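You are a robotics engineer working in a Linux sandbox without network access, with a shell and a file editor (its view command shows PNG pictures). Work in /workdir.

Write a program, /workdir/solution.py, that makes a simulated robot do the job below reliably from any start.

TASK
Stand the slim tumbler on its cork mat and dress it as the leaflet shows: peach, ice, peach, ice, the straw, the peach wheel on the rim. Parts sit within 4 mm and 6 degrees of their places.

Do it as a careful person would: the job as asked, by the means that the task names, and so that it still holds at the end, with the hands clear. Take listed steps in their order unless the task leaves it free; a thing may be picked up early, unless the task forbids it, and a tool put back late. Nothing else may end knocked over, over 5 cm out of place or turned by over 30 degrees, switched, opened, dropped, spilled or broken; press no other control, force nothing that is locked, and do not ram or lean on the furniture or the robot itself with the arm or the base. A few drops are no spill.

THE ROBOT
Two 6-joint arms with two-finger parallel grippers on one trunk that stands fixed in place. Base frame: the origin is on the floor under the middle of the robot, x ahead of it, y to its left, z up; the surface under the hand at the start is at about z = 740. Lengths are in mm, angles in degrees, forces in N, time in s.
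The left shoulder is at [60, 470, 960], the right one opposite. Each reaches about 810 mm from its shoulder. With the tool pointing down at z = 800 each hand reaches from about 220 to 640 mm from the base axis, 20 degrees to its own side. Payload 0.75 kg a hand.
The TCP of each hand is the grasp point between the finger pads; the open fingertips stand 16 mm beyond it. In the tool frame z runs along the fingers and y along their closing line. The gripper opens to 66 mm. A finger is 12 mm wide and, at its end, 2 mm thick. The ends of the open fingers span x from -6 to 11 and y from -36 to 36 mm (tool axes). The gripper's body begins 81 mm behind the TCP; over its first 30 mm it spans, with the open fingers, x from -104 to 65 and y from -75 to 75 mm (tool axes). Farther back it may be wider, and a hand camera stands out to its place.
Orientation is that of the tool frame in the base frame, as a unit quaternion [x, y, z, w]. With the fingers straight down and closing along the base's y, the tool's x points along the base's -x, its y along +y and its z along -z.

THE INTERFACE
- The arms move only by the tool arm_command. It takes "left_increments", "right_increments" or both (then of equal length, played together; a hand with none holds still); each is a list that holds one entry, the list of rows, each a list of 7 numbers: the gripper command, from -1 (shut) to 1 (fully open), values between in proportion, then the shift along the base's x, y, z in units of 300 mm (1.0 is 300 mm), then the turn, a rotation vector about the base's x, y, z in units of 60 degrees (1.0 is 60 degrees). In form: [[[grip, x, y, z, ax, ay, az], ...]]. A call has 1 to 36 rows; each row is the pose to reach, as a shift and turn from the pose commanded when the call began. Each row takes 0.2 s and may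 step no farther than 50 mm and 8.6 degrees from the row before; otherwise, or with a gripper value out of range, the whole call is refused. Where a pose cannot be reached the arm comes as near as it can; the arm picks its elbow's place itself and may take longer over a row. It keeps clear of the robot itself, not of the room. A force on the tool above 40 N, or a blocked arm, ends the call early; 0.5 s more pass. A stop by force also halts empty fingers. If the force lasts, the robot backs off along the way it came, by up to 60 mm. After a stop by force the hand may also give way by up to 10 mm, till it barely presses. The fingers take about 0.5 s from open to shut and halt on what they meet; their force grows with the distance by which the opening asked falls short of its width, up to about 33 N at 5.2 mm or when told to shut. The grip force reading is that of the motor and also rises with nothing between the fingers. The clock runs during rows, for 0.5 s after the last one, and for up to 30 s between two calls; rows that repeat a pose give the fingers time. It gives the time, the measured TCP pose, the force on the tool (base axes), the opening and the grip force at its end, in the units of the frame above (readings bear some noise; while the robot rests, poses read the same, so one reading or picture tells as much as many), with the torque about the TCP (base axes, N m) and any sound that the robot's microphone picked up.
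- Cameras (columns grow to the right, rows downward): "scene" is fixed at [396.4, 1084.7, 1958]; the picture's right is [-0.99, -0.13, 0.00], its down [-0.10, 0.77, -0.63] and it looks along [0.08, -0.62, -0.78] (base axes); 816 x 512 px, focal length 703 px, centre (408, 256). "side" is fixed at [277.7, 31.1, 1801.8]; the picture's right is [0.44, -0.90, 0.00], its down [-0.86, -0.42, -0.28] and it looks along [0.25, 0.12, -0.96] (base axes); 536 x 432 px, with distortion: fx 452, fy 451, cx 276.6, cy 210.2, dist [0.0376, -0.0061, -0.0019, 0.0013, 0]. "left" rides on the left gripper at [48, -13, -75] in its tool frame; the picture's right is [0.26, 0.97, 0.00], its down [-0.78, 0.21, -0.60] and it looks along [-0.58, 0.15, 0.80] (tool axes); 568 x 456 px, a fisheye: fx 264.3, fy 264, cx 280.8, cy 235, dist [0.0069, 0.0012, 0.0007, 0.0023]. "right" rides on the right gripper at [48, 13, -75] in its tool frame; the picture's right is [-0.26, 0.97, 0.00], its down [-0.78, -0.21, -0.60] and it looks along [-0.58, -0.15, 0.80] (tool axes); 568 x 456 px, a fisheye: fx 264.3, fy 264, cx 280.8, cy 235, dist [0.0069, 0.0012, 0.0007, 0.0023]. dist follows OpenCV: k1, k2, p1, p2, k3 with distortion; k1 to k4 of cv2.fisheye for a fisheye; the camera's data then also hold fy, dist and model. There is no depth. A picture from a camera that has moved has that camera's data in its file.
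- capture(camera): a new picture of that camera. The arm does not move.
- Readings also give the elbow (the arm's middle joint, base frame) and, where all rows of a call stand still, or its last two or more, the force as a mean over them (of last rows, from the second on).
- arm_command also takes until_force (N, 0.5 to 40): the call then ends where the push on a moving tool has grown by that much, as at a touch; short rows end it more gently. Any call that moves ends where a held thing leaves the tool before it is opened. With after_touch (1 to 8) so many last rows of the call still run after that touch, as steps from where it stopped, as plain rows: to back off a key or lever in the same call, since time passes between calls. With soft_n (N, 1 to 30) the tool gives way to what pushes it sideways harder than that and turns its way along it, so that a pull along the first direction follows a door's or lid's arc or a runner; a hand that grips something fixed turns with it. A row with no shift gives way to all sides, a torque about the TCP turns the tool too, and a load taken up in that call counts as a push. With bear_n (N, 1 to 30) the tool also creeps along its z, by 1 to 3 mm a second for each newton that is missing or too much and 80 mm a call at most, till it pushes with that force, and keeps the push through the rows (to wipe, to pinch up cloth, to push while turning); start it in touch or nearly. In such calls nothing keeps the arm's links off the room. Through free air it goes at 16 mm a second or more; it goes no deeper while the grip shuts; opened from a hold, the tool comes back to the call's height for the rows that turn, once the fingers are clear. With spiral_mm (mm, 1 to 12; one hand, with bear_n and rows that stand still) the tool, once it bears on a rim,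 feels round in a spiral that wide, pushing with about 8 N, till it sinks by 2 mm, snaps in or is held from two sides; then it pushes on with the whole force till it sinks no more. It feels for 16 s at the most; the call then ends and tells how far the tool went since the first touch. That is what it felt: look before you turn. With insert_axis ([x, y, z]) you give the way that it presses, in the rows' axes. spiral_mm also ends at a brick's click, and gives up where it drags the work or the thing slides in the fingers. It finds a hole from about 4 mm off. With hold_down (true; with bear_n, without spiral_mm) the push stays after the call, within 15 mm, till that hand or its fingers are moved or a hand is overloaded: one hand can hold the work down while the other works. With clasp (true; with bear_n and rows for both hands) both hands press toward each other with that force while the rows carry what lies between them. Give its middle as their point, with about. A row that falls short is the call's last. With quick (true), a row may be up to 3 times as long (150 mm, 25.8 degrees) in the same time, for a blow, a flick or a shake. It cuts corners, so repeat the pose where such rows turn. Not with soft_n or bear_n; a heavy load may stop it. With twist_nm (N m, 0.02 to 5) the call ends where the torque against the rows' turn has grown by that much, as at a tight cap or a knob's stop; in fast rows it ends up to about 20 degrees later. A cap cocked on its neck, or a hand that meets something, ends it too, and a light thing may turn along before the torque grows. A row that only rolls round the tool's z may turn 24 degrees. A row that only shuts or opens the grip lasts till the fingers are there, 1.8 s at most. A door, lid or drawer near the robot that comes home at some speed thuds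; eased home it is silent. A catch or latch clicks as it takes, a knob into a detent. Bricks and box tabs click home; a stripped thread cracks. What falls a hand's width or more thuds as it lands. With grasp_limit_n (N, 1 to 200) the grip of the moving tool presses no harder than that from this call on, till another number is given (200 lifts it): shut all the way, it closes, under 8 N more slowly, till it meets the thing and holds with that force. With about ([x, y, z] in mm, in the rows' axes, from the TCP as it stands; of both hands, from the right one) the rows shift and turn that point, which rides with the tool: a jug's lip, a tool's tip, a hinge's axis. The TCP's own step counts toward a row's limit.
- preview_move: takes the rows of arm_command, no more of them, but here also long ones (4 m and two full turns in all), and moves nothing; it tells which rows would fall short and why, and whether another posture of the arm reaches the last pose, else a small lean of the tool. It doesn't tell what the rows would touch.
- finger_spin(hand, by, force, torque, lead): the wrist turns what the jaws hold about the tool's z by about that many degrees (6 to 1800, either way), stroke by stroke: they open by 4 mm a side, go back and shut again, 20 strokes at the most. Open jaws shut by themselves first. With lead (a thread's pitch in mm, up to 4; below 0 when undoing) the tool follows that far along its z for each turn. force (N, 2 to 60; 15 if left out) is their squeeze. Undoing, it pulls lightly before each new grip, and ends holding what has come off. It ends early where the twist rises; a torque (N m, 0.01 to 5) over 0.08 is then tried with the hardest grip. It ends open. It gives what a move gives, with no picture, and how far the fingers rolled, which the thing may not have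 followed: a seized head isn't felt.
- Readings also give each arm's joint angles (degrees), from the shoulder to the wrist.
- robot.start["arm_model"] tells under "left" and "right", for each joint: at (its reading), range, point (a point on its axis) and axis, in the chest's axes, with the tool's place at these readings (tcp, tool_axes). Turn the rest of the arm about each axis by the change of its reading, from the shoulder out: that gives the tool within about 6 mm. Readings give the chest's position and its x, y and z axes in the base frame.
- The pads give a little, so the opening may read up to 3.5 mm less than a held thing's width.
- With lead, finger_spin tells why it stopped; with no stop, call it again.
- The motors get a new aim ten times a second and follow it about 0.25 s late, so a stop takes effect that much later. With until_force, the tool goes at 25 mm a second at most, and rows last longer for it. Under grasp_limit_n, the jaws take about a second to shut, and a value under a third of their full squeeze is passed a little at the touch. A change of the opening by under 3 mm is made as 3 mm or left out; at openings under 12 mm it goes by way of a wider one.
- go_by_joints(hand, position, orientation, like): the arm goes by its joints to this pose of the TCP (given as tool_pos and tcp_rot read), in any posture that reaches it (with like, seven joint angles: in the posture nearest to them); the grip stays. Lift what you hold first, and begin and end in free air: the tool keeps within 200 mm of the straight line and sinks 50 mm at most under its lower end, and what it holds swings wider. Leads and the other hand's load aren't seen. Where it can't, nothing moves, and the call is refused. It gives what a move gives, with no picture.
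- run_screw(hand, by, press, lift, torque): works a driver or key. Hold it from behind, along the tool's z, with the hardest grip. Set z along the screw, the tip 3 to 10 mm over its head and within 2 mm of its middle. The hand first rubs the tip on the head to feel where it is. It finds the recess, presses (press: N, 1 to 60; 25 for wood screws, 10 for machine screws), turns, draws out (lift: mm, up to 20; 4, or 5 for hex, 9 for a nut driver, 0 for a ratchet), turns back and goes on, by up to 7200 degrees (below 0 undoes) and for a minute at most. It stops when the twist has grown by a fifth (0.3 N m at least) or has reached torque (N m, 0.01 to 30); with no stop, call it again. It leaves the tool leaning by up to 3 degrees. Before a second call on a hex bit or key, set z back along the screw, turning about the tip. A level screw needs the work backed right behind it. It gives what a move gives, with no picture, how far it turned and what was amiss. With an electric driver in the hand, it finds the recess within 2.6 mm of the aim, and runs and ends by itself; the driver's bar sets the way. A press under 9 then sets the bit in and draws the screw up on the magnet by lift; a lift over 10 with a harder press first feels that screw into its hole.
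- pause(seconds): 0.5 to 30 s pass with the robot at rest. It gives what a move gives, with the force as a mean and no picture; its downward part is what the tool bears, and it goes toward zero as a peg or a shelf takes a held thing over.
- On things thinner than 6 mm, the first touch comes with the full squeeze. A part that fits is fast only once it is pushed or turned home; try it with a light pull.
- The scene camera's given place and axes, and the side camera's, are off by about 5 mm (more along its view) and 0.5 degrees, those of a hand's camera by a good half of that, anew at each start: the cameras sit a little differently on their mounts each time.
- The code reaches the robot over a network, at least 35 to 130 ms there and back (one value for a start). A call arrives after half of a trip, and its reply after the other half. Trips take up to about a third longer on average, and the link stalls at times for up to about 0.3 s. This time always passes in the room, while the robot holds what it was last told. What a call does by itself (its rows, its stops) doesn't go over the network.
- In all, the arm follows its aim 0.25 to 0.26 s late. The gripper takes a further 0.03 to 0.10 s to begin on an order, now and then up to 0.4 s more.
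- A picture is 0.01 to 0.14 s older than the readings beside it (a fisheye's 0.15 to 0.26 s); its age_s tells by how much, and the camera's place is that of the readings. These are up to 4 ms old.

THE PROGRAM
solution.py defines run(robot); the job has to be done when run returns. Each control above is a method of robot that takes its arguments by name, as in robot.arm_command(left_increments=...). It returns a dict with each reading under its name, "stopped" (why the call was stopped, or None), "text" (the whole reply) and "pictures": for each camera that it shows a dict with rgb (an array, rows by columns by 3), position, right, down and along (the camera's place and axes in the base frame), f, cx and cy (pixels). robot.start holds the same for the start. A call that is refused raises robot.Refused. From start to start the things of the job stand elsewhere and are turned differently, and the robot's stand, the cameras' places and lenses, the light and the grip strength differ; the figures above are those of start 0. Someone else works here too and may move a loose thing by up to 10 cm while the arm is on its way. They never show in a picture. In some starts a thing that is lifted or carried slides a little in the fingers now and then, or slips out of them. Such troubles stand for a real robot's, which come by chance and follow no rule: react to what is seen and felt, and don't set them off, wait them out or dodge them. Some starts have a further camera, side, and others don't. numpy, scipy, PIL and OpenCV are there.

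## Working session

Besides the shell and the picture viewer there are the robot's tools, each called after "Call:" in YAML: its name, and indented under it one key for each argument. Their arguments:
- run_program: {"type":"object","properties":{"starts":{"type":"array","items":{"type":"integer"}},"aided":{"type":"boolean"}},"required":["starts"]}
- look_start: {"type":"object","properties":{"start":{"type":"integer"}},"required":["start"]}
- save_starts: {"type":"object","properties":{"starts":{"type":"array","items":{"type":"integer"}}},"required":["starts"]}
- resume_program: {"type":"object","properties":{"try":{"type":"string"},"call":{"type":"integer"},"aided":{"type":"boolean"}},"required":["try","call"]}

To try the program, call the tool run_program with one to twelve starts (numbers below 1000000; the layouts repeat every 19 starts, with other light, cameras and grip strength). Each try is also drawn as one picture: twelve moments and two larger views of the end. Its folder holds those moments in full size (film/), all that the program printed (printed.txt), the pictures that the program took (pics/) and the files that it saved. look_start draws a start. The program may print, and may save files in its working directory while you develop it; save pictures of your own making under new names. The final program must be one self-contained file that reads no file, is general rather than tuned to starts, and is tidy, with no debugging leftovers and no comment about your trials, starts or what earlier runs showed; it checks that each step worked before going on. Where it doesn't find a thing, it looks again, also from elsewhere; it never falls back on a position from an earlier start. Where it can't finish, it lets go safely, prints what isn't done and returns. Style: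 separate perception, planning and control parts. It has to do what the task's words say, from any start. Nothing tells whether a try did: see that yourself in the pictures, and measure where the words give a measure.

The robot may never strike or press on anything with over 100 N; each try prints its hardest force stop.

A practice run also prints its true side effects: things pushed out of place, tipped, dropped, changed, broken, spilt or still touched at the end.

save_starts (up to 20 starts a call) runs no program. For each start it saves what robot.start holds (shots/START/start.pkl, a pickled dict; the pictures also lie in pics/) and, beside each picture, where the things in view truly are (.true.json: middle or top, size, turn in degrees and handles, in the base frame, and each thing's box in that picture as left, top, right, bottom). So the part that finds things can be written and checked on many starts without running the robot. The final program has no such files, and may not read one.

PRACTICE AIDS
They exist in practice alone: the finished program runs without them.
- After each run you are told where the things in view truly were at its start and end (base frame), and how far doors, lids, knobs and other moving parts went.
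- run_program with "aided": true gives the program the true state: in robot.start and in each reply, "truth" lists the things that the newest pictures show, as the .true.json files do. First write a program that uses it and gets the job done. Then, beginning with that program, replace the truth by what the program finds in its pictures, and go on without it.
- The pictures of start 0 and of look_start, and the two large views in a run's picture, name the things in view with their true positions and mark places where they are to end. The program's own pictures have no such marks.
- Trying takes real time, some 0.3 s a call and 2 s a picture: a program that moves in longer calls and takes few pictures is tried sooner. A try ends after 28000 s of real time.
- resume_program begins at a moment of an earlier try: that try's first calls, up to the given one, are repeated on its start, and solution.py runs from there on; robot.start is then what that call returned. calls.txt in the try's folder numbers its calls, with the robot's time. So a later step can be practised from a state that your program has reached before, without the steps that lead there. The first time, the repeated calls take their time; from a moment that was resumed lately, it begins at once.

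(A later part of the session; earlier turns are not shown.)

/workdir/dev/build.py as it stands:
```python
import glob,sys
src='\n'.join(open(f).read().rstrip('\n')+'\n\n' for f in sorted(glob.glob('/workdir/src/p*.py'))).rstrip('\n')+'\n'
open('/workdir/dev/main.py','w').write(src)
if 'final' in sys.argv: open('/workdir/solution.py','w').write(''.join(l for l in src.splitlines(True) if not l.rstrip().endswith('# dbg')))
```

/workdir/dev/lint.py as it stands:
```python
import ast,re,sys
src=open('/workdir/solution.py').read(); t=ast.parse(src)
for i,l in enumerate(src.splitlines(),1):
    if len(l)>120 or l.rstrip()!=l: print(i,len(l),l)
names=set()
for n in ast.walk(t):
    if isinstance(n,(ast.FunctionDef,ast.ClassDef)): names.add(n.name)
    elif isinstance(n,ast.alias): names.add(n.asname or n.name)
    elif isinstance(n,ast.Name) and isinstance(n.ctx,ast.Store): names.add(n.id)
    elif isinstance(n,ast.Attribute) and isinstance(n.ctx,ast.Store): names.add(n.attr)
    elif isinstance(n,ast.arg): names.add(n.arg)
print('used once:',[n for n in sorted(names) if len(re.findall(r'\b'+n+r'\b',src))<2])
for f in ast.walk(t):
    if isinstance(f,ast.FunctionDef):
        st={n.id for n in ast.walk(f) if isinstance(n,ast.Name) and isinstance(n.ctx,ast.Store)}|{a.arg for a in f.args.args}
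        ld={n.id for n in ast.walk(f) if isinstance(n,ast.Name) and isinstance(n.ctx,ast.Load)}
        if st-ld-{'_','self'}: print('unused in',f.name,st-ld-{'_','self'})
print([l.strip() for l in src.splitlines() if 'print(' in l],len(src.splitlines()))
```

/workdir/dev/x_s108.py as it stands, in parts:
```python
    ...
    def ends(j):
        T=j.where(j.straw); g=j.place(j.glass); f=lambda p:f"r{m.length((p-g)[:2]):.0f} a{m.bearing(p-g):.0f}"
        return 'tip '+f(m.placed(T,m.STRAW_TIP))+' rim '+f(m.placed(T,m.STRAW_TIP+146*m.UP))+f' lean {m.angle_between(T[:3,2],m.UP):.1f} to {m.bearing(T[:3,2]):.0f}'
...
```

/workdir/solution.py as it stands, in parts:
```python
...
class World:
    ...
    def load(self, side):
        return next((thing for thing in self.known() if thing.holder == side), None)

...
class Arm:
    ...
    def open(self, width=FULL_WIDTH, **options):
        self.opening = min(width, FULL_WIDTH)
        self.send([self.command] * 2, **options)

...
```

```bash
cd /workdir && python dev/build.py && python dev/build.py final && python dev/lint.py; awk 'length>120' solution.py | wc -l; grep -c "dbg\|FORCE\|harness" solution.py; cp solution.py dev/final_145.py; rm -rf dev/bak145; cp -r src dev/bak145; diff dev/final_137.py solution.py | head -170
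```

```text
used once: ['__post_init__']
['print("Not done: the straw does not stand on the bottom of the glass.")', 'print("Not done: the straw does not stand upright.")', 'print("Not done: the glass is not in the middle of its mat.")', 'print(f"Trying again, as {trouble}.")', 'print("Not done:", ", ".join(title for title, _ in steps[index:]))'] 2153
0
0
1358,1359c1358,1362
<     def pinch(self, width):
<         """Closes on a thin, soft thing that shutting would crush, by asking for hardly less than its width."""
---
>     def pinch(self, width, goal):
>         """Closes on a thin, soft thing that shutting would crush, by asking for hardly less than its width.
> 
>         The arm creeps meanwhile, so it is set back to the goal for each try. Returns its pose as the fingers closed.
>         """
1362a1366
>             self.settle(goal, across=1.5, down=2.0, angle=1.5, tries=3)
1363a1368
>             closed_at = self.tool
1366a1372
>         return closed_at
1531c1537
<         held = inverse(arm.tool) @ self.where(thing)
---
>         closed_at = arm.tool
1535c1541,1542
<             arm.pinch(grip.width)
---
>             closed_at = arm.pinch(grip.width, backed(0))
>         held = inverse(closed_at) @ self.where(thing)
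1873a1881,1884
>     def straw_tip(self):
>         """Where the straw's tip is from the middle of the rim."""
>         return placed(self.where(self.straw), STRAW_TIP) - self.place(self.glass)
> 
1876,1877c1887,1888
<         tip = placed(self.where(self.straw), [STRAW_TIP])
<         return (self.place(self.glass)[2] - tip[0, 2]) * self.world.inside("glass", tip)[0]
---
>         tip = self.straw_tip()
>         return max(-tip[2], 0.0) if length(tip[:2]) < GLASS_BORE else 0.0
1890c1901
<         for depth in (-8, -8, 8):
---
>         for depth in (-8, -8, 15):
1896c1907
<         for depth in [*np.arange(9, min(GLASS_DEPTH + 4, room), 11.5), min(GLASS_DEPTH + 4, room)]:
---
>         for depth in [*np.arange(16, min(GLASS_DEPTH + 4, room), 11.5), min(GLASS_DEPTH + 4, room)]:
1903a1915,1916
>                 if self.straw_depth() < GLASS_DEPTH - 20:
>                     self.draw_straw(side)
1905,1908c1918,1923
<         if self.straw_depth() < GLASS_DEPTH - 20:
<             self.obstacles.append((ring(4, 0) + GLASS_BORE * out, 0.0))
<             arm.rise(depth + 20, 10.0)
<             raise Trouble("a piece is in the straw's way")
---
> 
>     def draw_straw(self, side):
>         """Draws the held straw out of the glass, and gives up this side."""
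>         self.obstacles.append((ring(4, 0) + GLASS_BORE * direction(side), 0.0))
>         self.left.rise(30 - self.straw_tip()[2], 10.0)
>         raise Trouble("the straw does not go down to the bottom")
1961,1962c1976,1990
<     def right_straw(self):
<         """Stands the straw up again till it stays so. The tip is moved in turns toward where it fell."""
---
>     def straw_is_down(self):
>         """Measures the straw's height from both sides. If it seems to stand too high, that is measured again."""
>         arm, straw = self.left, self.straw
>         if straw.pose is None:
>             self.straw_lean()
>         for swings in ((-35, 35), (20, -20)):
>             for swing in swings:
>                 self.world.loosen(straw.span, [0, 0, 6, 2, 2, 0] if swing == swings[0] else [0, 0, 2, 0.5, 0.5, 0])
>                 arm.travel(arm.plan.view(placed(self.where(straw), -STRAW_TIP), 60, 30, swing))
>                 self.eyes.look(arm.side)
>             if self.straw_tip()[2] < 5 - GLASS_DEPTH:
>                 return True
>         return False
> 
>     def retake_straw(self):
1970a1999,2003
>         self.take(arm, straw, choose, self.STRAW_GRIP)
> 
>     def right_straw(self):
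>         """Stands the straw up again till it stays so. The tip is moved in turns toward where it fell."""
>         arm, straw = self.left, self.straw
1978c2011
<                 self.take(arm, straw, choose, self.STRAW_GRIP)
---
>                 self.retake_straw()
1995a2029,2033
>         if not self.straw_is_down():
>             if self.attempt < self.TRIES - 1:
>                 self.retake_straw()
>                 self.draw_straw(bearing(self.straw_tip()))
>             print("Not done: the straw does not stand on the bottom of the glass.")
```

Call:
run_program:
  starts: [154,155,156,157,158,159,160,161,162,163,164,165]

```text
start 154: the program ran to its end; ended at 692 s after 551 calls; force stops 0; side effects: none; picture: runs/145_start154/film.png
truly, at the start (base frame, mm): rimmed cork mat middle [547.0, 239.0, 745.0], turned -102.0 degrees; slim sugared tumbler middle [468.0, 361.0, 820.0], turned -86.0 degrees; peach piece middle [451.0, 75.0, 764.0], turned -128.0 degrees; ice block middle [571.0, 510.0, 760.0], turned -110.0 degrees; peach piece middle [449.0, 8.0, 764.0], turned -148.0 degrees; ice block middle [542.0, 458.0, 760.0], turned -124.0 degrees; peach wheel middle [387.0, -12.0, 786.0], turned -140.0 degrees; striped straw middle [626.0, -134.0, 841.0], turned -140.0 degrees; garnish board middle [425.0, 21.0, 761.0], turned -140.0 degrees; wooden straw stand middle [626.0, -132.0, 765.0], turned -140.0 degrees
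truly, at the end (base frame, mm): rimmed cork mat middle [547.0, 239.0, 745.0], turned -102.0 degrees; slim sugared tumbler middle [546.0, 238.0, 825.0], turned -96.0 degrees; peach piece middle [539.0, 239.0, 830.0], turned -111.0 degrees; ice block middle [540.0, 237.0, 860.0], turned 51.0 degrees; peach piece middle [541.0, 237.0, 773.0], turned -47.0 degrees; ice block middle [550.0, 233.0, 801.0], turned -163.0 degrees; peach wheel middle [521.0, 227.0, 909.0], turned 26.0 degrees; striped straw middle [563.0, 248.0, 854.0], turned 6.0 degrees; steel ice pan middle [559.0, 484.0, 746.0], turned -118.0 degrees; peach cube middle [349.0, -548.0, 753.0], turned -105.0 degrees; cocktail cherry middle [396.0, -561.0, 753.0], turned -78.0 degrees; square fruit dish middle [366.0, -579.0, 746.0], turned -105.0 degrees; peach cube middle [384.0, -609.0, 753.0], turned -87.0 degrees; wooden straw stand middle [628.0, -133.0, 765.0], turned -140.0 degrees
Trying again, as the glass is not in the middle of its mat.
Trying again, as the left arm was stopped: stopped in row 1 (left hand): the held thing left the tool; the commanded pose is now the measured one.

start 155: the program ran to its end; ended at 535 s after 389 calls; force stops 0; side effects: none; picture: runs/145_start155/film.png
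truly, at the start (base frame, mm): rimmed cork mat middle [563.0, 213.0, 745.0], turned -118.0 degrees; slim sugared tumbler middle [519.0, 400.0, 820.0], turned -82.0 degrees; peach piece middle [405.0, 117.0, 764.0], turned -127.0 degrees; ice block middle [598.0, 549.0, 760.0], turned -62.0 degrees; peach piece middle [403.0, 49.0, 764.0], turned -147.0 degrees; ice block middle [618.0, 493.0, 760.0], turned -76.0 degrees; peach wheel middle [342.0, 29.0, 786.0], turned -139.0 degrees; striped straw middle [495.0, -83.0, 841.0], turned -134.0 degrees; garnish board middle [380.0, 62.0, 761.0], turned -139.0 degrees; wooden straw stand middle [494.0, -80.0, 765.0], turned -134.0 degrees; steel ice pan middle [610.0, 523.0, 746.0], turned -70.0 degrees
truly, at the end (base frame, mm): rimmed cork mat middle [563.0, 213.0, 745.0], turned -118.0 degrees; slim sugared tumbler middle [561.0, 213.0, 825.0], turned -100.0 degrees; peach piece middle [565.0, 221.0, 831.0], turned -119.0 degrees; ice block middle [559.0, 206.0, 802.0], turned -107.0 degrees; peach piece middle [565.0, 219.0, 773.0], turned -102.0 degrees; ice block middle [557.0, 208.0, 862.0], turned -122.0 degrees; peach wheel middle [535.0, 223.0, 909.0], turned -21.0 degrees; striped straw middle [580.0, 207.0, 854.0], turned -63.0 degrees; peach cube middle [349.0, -549.0, 753.0], turned -105.0 degrees; steel ice pan middle [610.0, 523.0, 746.0], turned -70.0 degrees; cocktail cherry middle [396.0, -561.0, 753.0], turned -78.0 degrees; square fruit dish middle [366.0, -579.0, 746.0], turned -105.0 degrees; wooden straw stand middle [495.0, -80.0, 765.0], turned -134.0 degrees; peach cube middle [383.0, -609.0, 753.0], turned -87.0 degrees

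start 156: the program ran to its end; ended at 586 s after 456 calls; force stops 0; side effects: none; picture: runs/145_start156/film.png
truly, at the start (base frame, mm): rimmed cork mat middle [574.0, 240.0, 745.0], turned -114.0 degrees; slim sugared tumbler middle [685.0, 383.0, 820.0], turned -123.0 degrees; peach piece middle [458.0, 144.0, 764.0], turned -99.0 degrees; ice block middle [592.0, 536.0, 760.0], turned -95.0 degrees; peach piece middle [489.0, 84.0, 764.0], turned -119.0 degrees; ice block middle [578.0, 478.0, 760.0], turned -109.0 degrees; peach wheel middle [444.0, 37.0, 786.0], turned -111.0 degrees; striped straw middle [574.0, -179.0, 841.0], turned -74.0 degrees; steel ice pan middle [587.0, 508.0, 746.0], turned -103.0 degrees; garnish board middle [462.0, 84.0, 761.0], turned -111.0 degrees; wooden straw stand middle [571.0, -178.0, 765.0], turned -74.0 degrees
truly, at the end (base frame, mm): rimmed cork mat middle [574.0, 240.0, 745.0], turned -114.0 degrees; slim sugared tumbler middle [572.0, 239.0, 825.0], turned -139.0 degrees; peach piece middle [566.0, 242.0, 832.0], turned -122.0 degrees; ice block middle [573.0, 237.0, 803.0], turned 176.0 degrees; peach piece middle [568.0, 242.0, 773.0], turned 23.0 degrees; ice block middle [566.0, 241.0, 863.0], turned -115.0 degrees; peach wheel middle [545.0, 239.0, 909.0], turned 1.0 degrees; striped straw middle [595.0, 238.0, 854.0], turned 13.0 degrees; steel ice pan middle [587.0, 508.0, 746.0], turned -103.0 degrees; peach cube middle [349.0, -549.0, 753.0], turned -105.0 degrees; wooden straw stand middle [570.0, -177.0, 765.0], turned -74.0 degrees; cocktail cherry middle [396.0, -561.0, 753.0], turned -78.0 degrees; square fruit dish middle [366.0, -579.0, 746.0], turned -105.0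 degrees; peach cube middle [383.0, -609.0, 753.0], turned -87.0 degrees

start 157: the program ran to its end; ended at 497 s after 383 calls; force stops 0; side effects: none; picture: runs/145_start157/film.png
truly, at the start (base frame, mm): rimmed cork mat middle [565.0, 268.0, 745.0], turned -121.0 degrees; slim sugared tumbler middle [494.0, 385.0, 820.0], turned -97.0 degrees; peach piece middle [398.0, 113.0, 764.0], turned -114.0 degrees; ice block middle [564.0, 588.0, 760.0], turned -127.0 degrees; peach piece middle [413.0, 47.0, 764.0], turned -134.0 degrees; ice block middle [523.0, 546.0, 760.0], turned -140.0 degrees; peach wheel middle [357.0, 13.0, 786.0], turned -126.0 degrees; striped straw middle [569.0, -177.0, 841.0], turned -77.0 degrees; garnish board middle [387.0, 54.0, 761.0], turned -126.0 degrees; wooden straw stand middle [566.0, -176.0, 765.0], turned -77.0 degrees; steel ice pan middle [546.0, 567.0, 746.0], turned -135.0 degrees
truly, at the end (base frame, mm): rimmed cork mat middle [565.0, 268.0, 745.0], turned -121.0 degrees; slim sugared tumbler middle [564.0, 270.0, 825.0], turned -107.0 degrees; peach piece middle [559.0, 274.0, 831.0], turned -144.0 degrees; ice block middle [566.0, 276.0, 862.0], turned 156.0 degrees; peach piece middle [557.0, 272.0, 773.0], turned 157.0 degrees; ice block middle [559.0, 266.0, 802.0], turned 59.0 degrees; peach wheel middle [538.0, 277.0, 909.0], turned -16.0 degrees; striped straw middle [584.0, 264.0, 854.0], turned 15.0 degrees; steel ice pan middle [546.0, 567.0, 746.0], turned -135.0 degrees; peach cube middle [349.0, -548.0, 753.0], turned -105.0 degrees; cocktail cherry middle [396.0, -561.0, 753.0], turned -78.0 degrees; wooden straw stand middle [567.0, -176.0, 765.0], turned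 -77.0 degrees; square fruit dish middle [366.0, -579.0, 746.0], turned -105.0 degrees; peach cube middle [384.0, -609.0, 753.0], turned -87.0 degrees

start 158: the program ran to its end; ended at 751 s after 583 calls; force stops 0; side effects: none; picture: runs/145_start158/film.png
truly, at the start (base frame, mm): rimmed cork mat middle [566.0, 216.0, 745.0], turned -112.0 degrees; slim sugared tumbler middle [550.0, 397.0, 820.0], turned -82.0 degrees; peach piece middle [459.0, 159.0, 764.0], turned -124.0 degrees; ice block middle [576.0, 610.0, 760.0], turned -63.0 degrees; peach piece middle [461.0, 92.0, 764.0], turned -144.0 degrees; ice block middle [594.0, 554.0, 760.0], turned -77.0 degrees; peach wheel middle [401.0, 68.0, 786.0], turned -136.0 degrees; striped straw middle [375.0, -70.0, 841.0], turned -136.0 degrees; wooden straw stand middle [375.0, -67.0, 765.0], turned -136.0 degrees; garnish board middle [437.0, 103.0, 761.0], turned -136.0 degrees
truly, at the end (base frame, mm): rimmed cork mat middle [566.0, 216.0, 745.0], turned -112.0 degrees; slim sugared tumbler middle [567.0, 214.0, 825.0], turned -100.0 degrees; peach piece middle [574.0, 212.0, 831.0], turned -110.0 degrees; ice block middle [560.0, 215.0, 803.0], turned -12.0 degrees; peach piece middle [569.0, 217.0, 773.0], turned 149.0 degrees; ice block middle [560.0, 215.0, 863.0], turned -102.0 degrees; peach wheel middle [572.0, 241.0, 909.0], turned -102.0 degrees; striped straw middle [561.0, 193.0, 854.0], turned -177.0 degrees; peach cube middle [349.0, -549.0, 753.0], turned -105.0 degrees; steel ice pan middle [586.0, 584.0, 746.0], turned -71.0 degrees; cocktail cherry middle [396.0, -561.0, 753.0], turned -78.0 degrees; wooden straw stand middle [375.0, -67.0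, 765.0], turned -136.0 degrees; square fruit dish middle [366.0, -579.0, 746.0], turned -105.0 degrees; peach cube middle [383.0, -609.0, 753.0], turned -87.0 degrees
Trying again, as the straw does not show in the glass.

start 159: the program ran to its end; ended at 581 s after 485 calls; force stops 0; side effects: none; picture: runs/145_start159/film.png
truly, at the start (base frame, mm): rimmed cork mat middle [543.0, 217.0, 745.0], turned -120.0 degrees; slim sugared tumbler middle [612.0, 392.0, 820.0], turned -141.0 degrees; peach piece middle [388.0, 139.0, 764.0], turned -111.0 degrees; ice block middle [515.0, 537.0, 760.0], turned -92.0 degrees; peach piece middle [405.0, 73.0, 764.0], turned -131.0 degrees; ice block middle [504.0, 479.0, 760.0], turned -106.0 degrees; peach wheel middle [351.0, 37.0, 786.0], turned -123.0 degrees; striped straw middle [469.0, -64.0, 841.0], turned -137.0 degrees; wooden straw stand middle [469.0, -62.0, 765.0], turned -137.0 degrees; garnish board middle [378.0, 79.0, 761.0], turned -123.0 degrees; steel ice pan middle [512.0, 509.0, 746.0], turned -100.0 degrees
truly, at the end (base frame, mm): rimmed cork mat middle [542.0, 218.0, 745.0], turned -120.0 degrees; slim sugared tumbler middle [541.0, 219.0, 825.0], turned -160.0 degrees; peach piece middle [538.0, 224.0, 831.0], turned -158.0 degrees; ice block middle [536.0, 222.0, 862.0], turned -21.0 degrees; peach piece middle [543.0, 219.0, 773.0], turned -44.0 degrees; ice block middle [542.0, 216.0, 803.0], turned 150.0 degrees; peach wheel middle [516.0, 231.0, 909.0], turned -26.0 degrees; striped straw middle [562.0, 209.0, 854.0], turned -64.0 degrees; steel ice pan middle [512.0, 509.0, 746.0], turned -100.0 degrees; peach cube middle [349.0, -549.0, 753.0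], turned -105.0 degrees; cocktail cherry middle [396.0, -561.0, 753.0], turned -78.0 degrees; square fruit dish middle [366.0, -579.0, 746.0], turned -105.0 degrees; peach cube middle [383.0, -609.0, 753.0], turned -87.0 degrees; wooden straw stand middle [469.0, -62.0, 765.0], turned -137.0 degrees
Trying again, as the glass is not in the middle of its mat.
Trying again, as the glass is not in the middle of its mat.

start 160: the program ran to its end; ended at 952 s after 746 calls; force stops 0; side effects: none; picture: runs/145_start160/film.png
truly, at the start (base frame, mm): rimmed cork mat middle [598.0, 261.0, 745.0], turned -119.0 degrees; slim sugared tumbler middle [560.0, 421.0, 820.0], turned -118.0 degrees; peach piece middle [488.0, 102.0, 764.0], turned -122.0 degrees; ice block middle [691.0, 567.0, 760.0], turned -117.0 degrees; peach piece middle [492.0, 35.0, 764.0], turned -142.0 degrees; ice block middle [657.0, 519.0, 760.0], turned -131.0 degrees; peach wheel middle [432.0, 10.0, 786.0], turned -134.0 degrees; striped straw middle [484.0, -100.0, 841.0], turned -116.0 degrees; wooden straw stand middle [482.0, -97.0, 765.0], turned -116.0 degrees; garnish board middle [467.0, 46.0, 761.0], turned -134.0 degrees
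truly, at the end (base frame, mm): rimmed cork mat middle [599.0, 261.0, 745.0], turned -119.0 degrees; slim sugared tumbler middle [598.0, 259.0, 825.0], turned -134.0 degrees; peach piece middle [598.0, 255.0, 773.0], turned -68.0 degrees; ice block middle [604.0, 258.0, 802.0], turned -112.0 degrees; peach piece middle [596.0, 251.0, 831.0], turned 162.0 degrees; ice block middle [595.0, 253.0, 862.0], turned -109.0 degrees; peach wheel middle [611.0, 236.0, 909.0], turned -60.0 degrees; striped straw middle [589.0, 275.0, 854.0], turned -44.0 degrees; peach cube middle [349.0, -549.0, 753.0], turned -105.0 degrees; cocktail cherry middle [396.0, -561.0, 753.0], turned -78.0 degrees; wooden straw stand middle [483.0, -97.0, 765.0], turned -115.0 degrees; square fruit dish middle [366.0, -579.0, 746.0], turned -105.0 degrees; peach cube middle [383.0, -609.0, 753.0], turned -87.0 degrees; steel ice pan middle [677.0, 543.0, 746.0], turned -125.0 degrees
Trying again, as the straw does not go down to the bottom.

start 161: the program ran to its end; ended at 533 s after 410 calls; force stops 0; side effects: none; picture: runs/145_start161/film.png
truly, at the start (base frame, mm): rimmed cork mat middle [556.0, 233.0, 745.0], turned -69.0 degrees; slim sugared tumbler middle [545.0, 398.0, 820.0], turned -106.0 degrees; peach piece middle [396.0, 159.0, 764.0], turned -88.0 degrees; ice block middle [692.0, 526.0, 760.0], turned -137.0 degrees; peach piece middle [438.0, 106.0, 764.0], turned -108.0 degrees; ice block middle [643.0, 493.0, 760.0], turned -151.0 degrees; peach wheel middle [403.0, 51.0, 786.0], turned -100.0 degrees; striped straw middle [595.0, -93.0, 841.0], turned -82.0 degrees; garnish board middle [412.0, 101.0, 761.0], turned -100.0 degrees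; wooden straw stand middle [593.0, -92.0, 765.0], turned -82.0 degrees; steel ice pan middle [670.0, 508.0, 746.0], turned -145.0 degrees
truly, at the end (base frame, mm): rimmed cork mat middle [556.0, 233.0, 745.0], turned -69.0 degrees; slim sugared tumbler middle [557.0, 232.0, 825.0], turned -123.0 degrees; peach piece middle [559.0, 239.0, 832.0], turned -123.0 degrees; ice block middle [561.0, 236.0, 863.0], turned 149.0 degrees; peach piece middle [559.0, 235.0, 773.0], turned 85.0 degrees; ice block middle [552.0, 235.0, 803.0], turned 164.0 degrees; peach wheel middle [561.0, 259.0, 909.0], turned -98.0 degrees; striped straw middle [552.0, 212.0, 854.0], turned -43.0 degrees; peach cube middle [349.0, -549.0, 753.0], turned -105.0 degrees; cocktail cherry middle [396.0, -561.0, 753.0], turned -78.0 degrees; square fruit dish middle [366.0, -579.0, 746.0], turned -105.0 degrees; peach cube middle [383.0, -609.0, 753.0], turned -87.0 degrees; steel ice pan middle [670.0, 508.0, 746.0], turned -145.0 degrees; wooden straw stand middle [593.0, -92.0, 765.0], turned -82.0 degrees

start 162: the program ran to its end; ended at 524 s after 403 calls; force stops 0; side effects: none; picture: runs/145_start162/film.png
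truly, at the start (base frame, mm): rimmed cork mat middle [575.0, 218.0, 745.0], turned -111.0 degrees; slim sugared tumbler middle [531.0, 345.0, 820.0], turned -105.0 degrees; peach piece middle [401.0, 129.0, 764.0], turned -113.0 degrees; ice block middle [593.0, 539.0, 760.0], turned -76.0 degrees; peach piece middle [417.0, 63.0, 764.0], turned -133.0 degrees; ice block middle [598.0, 480.0, 760.0], turned -90.0 degrees; peach wheel middle [362.0, 28.0, 786.0], turned -125.0 degrees; striped straw middle [542.0, -103.0, 841.0], turned -85.0 degrees; garnish board middle [391.0, 69.0, 761.0], turned -125.0 degrees; wooden straw stand middle [540.0, -101.0, 765.0], turned -85.0 degrees
truly, at the end (base frame, mm): rimmed cork mat middle [575.0, 218.0, 745.0], turned -111.0 degrees; slim sugared tumbler middle [576.0, 218.0, 825.0], turned -117.0 degrees; peach piece middle [578.0, 225.0, 830.0], turned -105.0 degrees; ice block middle [578.0, 225.0, 861.0], turned -109.0 degrees; peach piece middle [577.0, 222.0, 773.0], turned -9.0 degrees; ice block middle [582.0, 214.0, 802.0], turned 141.0 degrees; peach wheel middle [602.0, 212.0, 909.0], turned -11.0 degrees; striped straw middle [558.0, 221.0, 854.0], turned 9.0 degrees; peach cube middle [349.0, -548.0, 753.0], turned -105.0 degrees; cocktail cherry middle [396.0, -561.0, 753.0], turned -78.0 degrees; steel ice pan middle [597.0, 511.0, 746.0], turned -84.0 degrees; square fruit dish middle [366.0, -579.0, 746.0], turned -105.0 degrees; wooden straw stand middle [540.0, -102.0, 765.0], turned -85.0 degrees; peach cube middle [384.0, -609.0, 753.0], turned -87.0 degrees

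start 163: the program ran to its end; ended at 633 s after 498 calls; force stops 0; side effects: none; picture: runs/145_start163/film.png
truly, at the start (base frame, mm): rimmed cork mat middle [547.0, 252.0, 745.0], turned -104.0 degrees; slim sugared tumbler middle [663.0, 375.0, 820.0], turned -128.0 degrees; peach piece middle [472.0, 116.0, 764.0], turned -128.0 degrees; ice block middle [604.0, 519.0, 760.0], turned -92.0 degrees; peach piece middle [470.0, 49.0, 764.0], turned -148.0 degrees; ice block middle [593.0, 461.0, 760.0], turned -106.0 degrees; peach wheel middle [408.0, 29.0, 786.0], turned -140.0 degrees; striped straw middle [555.0, -102.0, 841.0], turned -113.0 degrees; garnish board middle [446.0, 62.0, 761.0], turned -140.0 degrees; wooden straw stand middle [553.0, -100.0, 765.0], turned -113.0 degrees; steel ice pan middle [601.0, 491.0, 746.0], turned -100.0 degrees
truly, at the end (base frame, mm): rimmed cork mat middle [547.0, 252.0, 745.0], turned -104.0 degrees; slim sugared tumbler middle [546.0, 252.0, 825.0], turned -143.0 degrees; peach piece middle [540.0, 257.0, 830.0], turned -134.0 degrees; ice block middle [540.0, 254.0, 861.0], turned -119.0 degrees; peach piece middle [539.0, 249.0, 773.0], turned -58.0 degrees; ice block middle [550.0, 247.0, 801.0], turned 156.0 degrees; peach wheel middle [525.0, 234.0, 909.0], turned 40.0 degrees; striped straw middle [561.0, 264.0, 854.0], turned 55.0 degrees; peach cube middle [349.0, -549.0, 753.0], turned -105.0 degrees; cocktail cherry middle [396.0, -561.0, 753.0], turned -78.0 degrees; steel ice pan middle [601.0, 491.0, 746.0], turned -100.0 degrees; square fruit dish middle [366.0, -579.0, 746.0], turned -105.0 degrees; peach cube middle [383.0, -609.0, 753.0], turned -87.0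 degrees; wooden straw stand middle [553.0, -100.0, 765.0], turned -113.0 degrees
Trying again, as the peach 2 has not landed in the glass.

start 164: the program ran to its end; ended at 543 s after 427 calls; force stops 0; side effects: none; picture: runs/145_start164/film.png
truly, at the start (base frame, mm): rimmed cork mat middle [584.0, 279.0, 745.0], turned -128.0 degrees; slim sugared tumbler middle [686.0, 398.0, 820.0], turned -130.0 degrees; peach piece middle [391.0, 105.0, 764.0], turned -99.0 degrees; ice block middle [719.0, 579.0, 760.0], turned -120.0 degrees; peach piece middle [422.0, 45.0, 764.0], turned -119.0 degrees; ice block middle [682.0, 533.0, 760.0], turned -134.0 degrees; peach wheel middle [378.0, -2.0, 786.0], turned -111.0 degrees; striped straw middle [597.0, -68.0, 841.0], turned -66.0 degrees; garnish board middle [395.0, 44.0, 761.0], turned -111.0 degrees; wooden straw stand middle [594.0, -67.0, 765.0], turned -66.0 degrees; steel ice pan middle [703.0, 555.0, 746.0], turned -128.0 degrees
truly, at the end (base frame, mm): rimmed cork mat middle [584.0, 279.0, 745.0], turned -128.0 degrees; slim sugared tumbler middle [584.0, 279.0, 825.0], turned -143.0 degrees; peach piece middle [579.0, 282.0, 831.0], turned -99.0 degrees; ice block middle [586.0, 274.0, 802.0], turned 173.0 degrees; peach piece middle [583.0, 273.0, 773.0], turned -152.0 degrees; ice block middle [577.0, 282.0, 861.0], turned 153.0 degrees; peach wheel middle [557.0, 278.0, 909.0], turned 3.0 degrees; striped straw middle [606.0, 280.0, 854.0], turned 18.0 degrees; peach cube middle [349.0, -548.0, 753.0], turned -105.0 degrees; cocktail cherry middle [396.0, -561.0, 753.0], turned -78.0 degrees; square fruit dish middle [366.0, -579.0, 746.0], turned -105.0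 degrees; peach cube middle [384.0, -609.0, 753.0], turned -87.0 degrees; wooden straw stand middle [594.0, -67.0, 765.0], turned -66.0 degrees; steel ice pan middle [703.0, 555.0, 746.0], turned -128.0 degrees

start 165: the program ran to its end; ended at 617 s after 469 calls; force stops 0; side effects: none; picture: runs/145_start165/film.png
truly, at the start (base frame, mm): rimmed cork mat middle [545.0, 230.0, 745.0], turned -102.0 degrees; slim sugared tumbler middle [650.0, 373.0, 820.0], turned -78.0 degrees; peach piece middle [421.0, 115.0, 764.0], turned -111.0 degrees; ice block middle [672.0, 588.0, 760.0], turned -81.0 degrees; peach piece middle [438.0, 50.0, 764.0], turned -131.0 degrees; ice block middle [672.0, 529.0, 760.0], turned -95.0 degrees; peach wheel middle [384.0, 13.0, 786.0], turned -123.0 degrees; striped straw middle [499.0, -150.0, 841.0], turned -106.0 degrees; wooden straw stand middle [497.0, -148.0, 765.0], turned -106.0 degrees; garnish board middle [412.0, 55.0, 761.0], turned -123.0 degrees
truly, at the end (base frame, mm): rimmed cork mat middle [544.0, 231.0, 745.0], turned -102.0 degrees; slim sugared tumbler middle [545.0, 230.0, 825.0], turned -93.0 degrees; peach piece middle [548.0, 238.0, 833.0], turned -112.0 degrees; ice block middle [541.0, 225.0, 804.0], turned -122.0 degrees; peach piece middle [541.0, 236.0, 773.0], turned -10.0 degrees; ice block middle [542.0, 224.0, 864.0], turned -115.0 degrees; peach wheel middle [519.0, 234.0, 909.0], turned -11.0 degrees; striped straw middle [564.0, 227.0, 854.0], turned -26.0 degrees; wooden straw stand middle [499.0, -148.0, 765.0], turned -106.0 degrees; peach cube middle [349.0, -548.0, 753.0], turned -105.0 degrees; cocktail cherry middle [396.0, -561.0, 753.0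], turned -78.0 degrees; square fruit dish middle [366.0, -579.0, 746.0], turned -105.0 degrees; peach cube middle [384.0, -609.0, 753.0], turned -87.0 degrees; steel ice pan middle [674.0, 560.0, 746.0], turned -89.0 degrees
```

```bash
cd /workdir && cmp solution.py dev/final_145.py && echo same && cat dev/endm.py && python - <<'E'
import json
d=json.load(open('dev/ends.json'))
print(list(d.keys())[-15:])
E
```

```text
same
"""endm.py: straw lean and wheel yaw of unaided tries, from their last top views and the true end positions"""
import sys,glob,json,cv2,numpy as np
from scipy.optimize import minimize
from scipy.ndimage import map_coordinates
sys.path.insert(0,'/workdir/dev'); import final_066 as S
END=json.load(open('/workdir/dev/ends.json'))
tiles=[]
for run in sys.argv[1:]:
  for d in sorted(glob.glob(f'/workdir/runs/{run}_start*')):
    s=d.split('start')[-1]
    if s not in END: continue
    mat,G,W,wy,St=[np.array(x,float) for x in END[s]]
    rim=np.array([*G,905.]); leans=[]
    for f in sorted(glob.glob(d+'/pics/*_left.png'),key=lambda f:int(f.split('/')[-1].split('_')[0]))[-3:]:
        data=json.load(open(f[:-4]+'.json')); data['rgb']=cv2.imread(f)[:,:,::-1]
        P=S.Picture('left',data); P.balance(np.ones(3)); sal=cv2.GaussianBlur(np.minimum(P.channel('salmon'),40),(0,0),1.2)
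        get=lambda im,p:map_coordinates(im,P.pixels(p).reshape(-1,2).T[::-1],order=1)
        ring=S.ring(27.8,0,90)
        score=lambda t:-(get(sal,rim+t+ring).mean()-.5*get(sal,rim+t+ring*1.17).mean()-.25*get(sal,rim+t+ring*.72).mean())
        t=min((np.array([x,y,z],float) for x in range(-24,25,2) for y in range(-24,25,2) for z in(-10,0,10)),key=score)
        t=minimize(score,t,method='Nelder-Mead',options=dict(initial_simplex=t+np.vstack([np.zeros(3),np.eye(3)]))).x
        red=cv2.GaussianBlur(P.rgb[...,0],(0,0),.5); top0=np.array([*St,949.])+t
        hole=lambda o:get(red,top0+o+S.ring(1.2,0,12)).mean()-np.quantile(get(red,top0+o+S.ring(2.7,0,16)),.25)
        o=min((np.array([x,y,0.]) for x in np.arange(-16,16,.5) for y in np.arange(-16,16,.5)),key=hole)
        leans.append(o[:2])
        im=np.ascontiguousarray(data['rgb'][:,:,::-1])
        for pts,c in((rim+t+ring,(0,255,0)),(top0+o+S.ring(3,0,12),(255,0,0))):
            for u in P.pixels(pts): cv2.circle(im,tuple(int(v) for v in u),0,c,-1)
    c=P.pixels((rim+t)[None])[0].astype(int); im=cv2.copyMakeBorder(im,150,150,150,150,0)[c[1]+20:c[1]+280,c[0]+20:c[0]+280].copy()
    cv2.putText(im,s,(4,18),0,.6,(255,255,255),2); tiles.append(im)
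    o=np.median(leans,0); w=W-G; st=St-G
    print(s,'glass %.1f'%np.hypot(*(G-mat)),'straw r %.1f lean %.1f'%(np.hypot(*st),np.degrees(np.hypot(*o)/95)),[round(np.degrees(np.hypot(*l)/95),1) for l in leans],
      'wheel r %.1f yaw %.1f'%(np.hypot(*w),S.wrapped(wy-np.degrees(np.arctan2(w[1],w[0])),180)),'opposite %.0f'%S.wrapped(np.degrees(np.arctan2(w[1],w[0])-np.arctan2(st[1],st[0]))-180))
while len(tiles)%4: tiles.append(tiles[0]*0)
cv2.imwrite('/workdir/tmp/a.png',np.vstack([np.hstack(tiles[i:i+4]) for i in range(0,len(tiles),4)]))
['139', '140', '141', '142', '143', '144', '145', '146', '147', '148', '149', '150', '151', '152', '153']
```

```bash
cd /workdir && python - <<'E'
import json
d=json.load(open('dev/ends.json'))
d.update({
"154":[[547,239],[546,238],[521,227],26,[563,248]],"155":[[563,213],[561,213],[535,223],-21,[580,207]],"156":[[574,240],[572,239],[545,239],1,[595,238]],"157":[[565,268],[564,270],[538,277],-16,[584,264]],"158":[[566,216],[567,214],[572,241],-102,[561,193]],"159":[[542,218],[541,219],[516,231],-26,[562,209]],"160":[[599,261],[598,259],[611,236],-60,[589,275]],"161":[[556,233],[557,232],[561,259],-98,[552,212]],"162":[[575,218],[576,218],[602,212],-11,[558,221]],"163":[[547,252],[546,252],[525,234],40,[561,264]],"164":[[584,279],[584,279],[557,278],3,[606,280]],"165":[[544,231],[545,230],[519,234],-11,[564,227]]})
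json.dump(d,open('dev/ends.json','w'))
E
python dev/endm.py 145; ls runs | tail -15; wc solution.py
```

```text
154 glass 1.4 straw r 19.7 lean 0.7 [np.float64(0.7), np.float64(1.0), np.float64(0.9)] wheel r 27.3 yaw 2.3 opposite -7
155 glass 2.0 straw r 19.9 lean 1.9 [np.float64(1.9), np.float64(1.7), np.float64(1.8)] wheel r 27.9 yaw 0.0 opposite -4
156 glass 2.2 straw r 23.0 lean 1.2 [np.float64(1.2), np.float64(1.2), np.float64(1.3)] wheel r 27.0 yaw 1.0 opposite 2
157 glass 2.2 straw r 20.9 lean 1.9 [np.float64(1.9), np.float64(2.0), np.float64(1.7)] wheel r 26.9 yaw -0.9 opposite 2
158 glass 2.2 straw r 21.8 lean 1.3 [np.float64(1.3), np.float64(13.6), np.float64(1.3)] wheel r 27.5 yaw -1.5 opposite 5
159 glass 1.4 straw r 23.3 lean 3.1 [np.float64(3.1), np.float64(2.9), np.float64(3.1)] wheel r 27.7 yaw -0.4 opposite -0
160 glass 2.2 straw r 18.4 lean 0.7 [np.float64(1.2), np.float64(0.7), np.float64(0.7)] wheel r 26.4 yaw 0.5 opposite 0
161 glass 1.4 straw r 20.6 lean 1.2 [np.float64(1.2), np.float64(13.6), np.float64(1.2)] wheel r 27.3 yaw 0.4 opposite 6
162 glass 1.0 straw r 18.2 lean 1.3 [np.float64(1.3), np.float64(1.3), np.float64(0.4)] wheel r 26.7 yaw 2.0 opposite -4
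163 glass 1.0 straw r 19.2 lean 1.9 [np.float64(1.8), np.float64(1.9), np.float64(1.5)] wheel r 27.7 yaw -0.6 opposite 2
164 glass 0.0 straw r 22.0 lean 2.0 [np.float64(1.9), np.float64(2.0), np.float64(2.0)] wheel r 27.0 yaw 0.9 opposite -0
165 glass 1.4 straw r 19.2 lean 1.2 [np.float64(1.2), np.float64(1.0), np.float64(1.2)] wheel r 26.3 yaw -2.3 opposite 0
144_start150
144_start152
144_start99
145_start154
145_start155
145_start156
145_start157
145_start158
145_start159
145_start160
145_start161
145_start162
145_start163
145_start164
145_start165
  2153  11799 103525 solution.py
```

View /workdir/tmp/a.png

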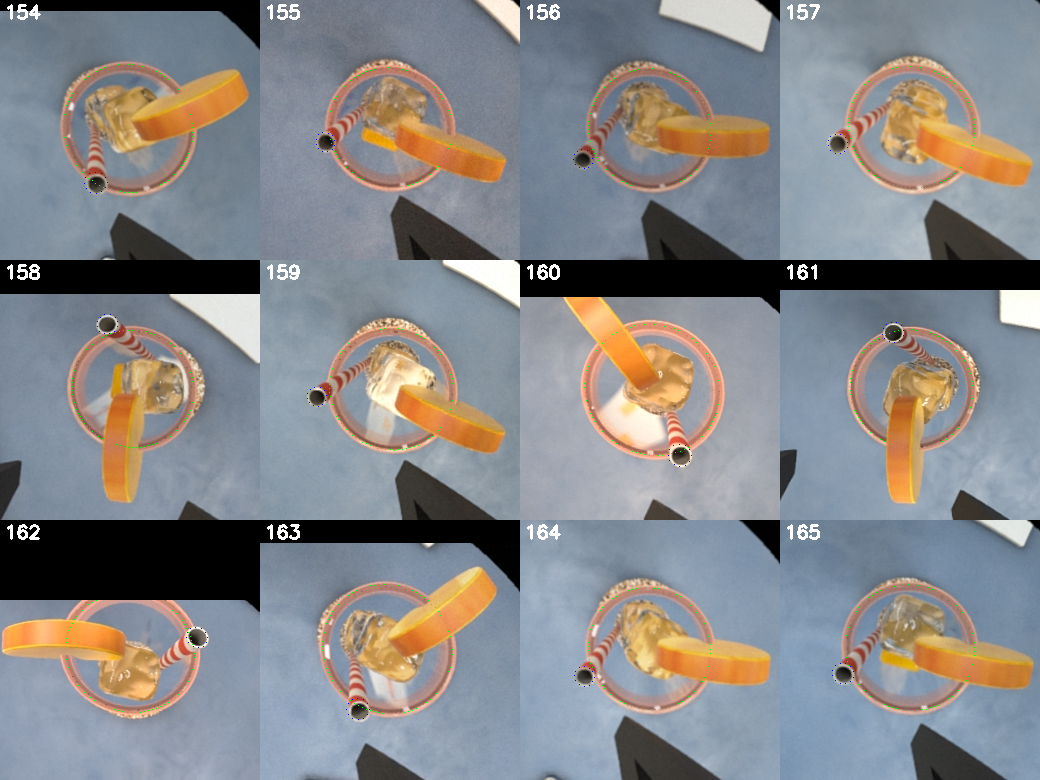

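```bash
cd /workdir && ls runs/145_start154 && for d in runs/145_start*; do echo "== $d"; cat $d/printed.txt | cut -c1-170 | tail -8; done; python dev/lint.py; cmp solution.py dev/final_145.py && echo same
```

```text
calls.txt
film
film.png
pics
printed.txt
solution.py
== runs/145_start154
Trying again, as the glass is not in the middle of its mat.
Trying again, as the left arm was stopped: stopped in row 1 (left hand): the held thing left the tool; the commanded pose is now the measured one.
== runs/145_start155
== runs/145_start156
== runs/145_start157
== runs/145_start158
Trying again, as the straw does not show in the glass.
== runs/145_start159
Trying again, as the glass is not in the middle of its mat.
Trying again, as the glass is not in the middle of its mat.
== runs/145_start160
Trying again, as the straw does not go down to the bottom.
== runs/145_start161
== runs/145_start162
== runs/145_start163
Trying again, as the peach 2 has not landed in the glass.
== runs/145_start164
== runs/145_start165
used once: ['__post_init__']
['print("Not done: the straw does not stand on the bottom of the glass.")', 'print("Not done: the straw does not stand upright.")', 'print("Not done: the glass is not in the middle of its mat.")', 'print(f"Trying again, as {trouble}.")', 'print("Not done:", ", ".join(title for title, _ in steps[index:]))'] 2153
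same
```

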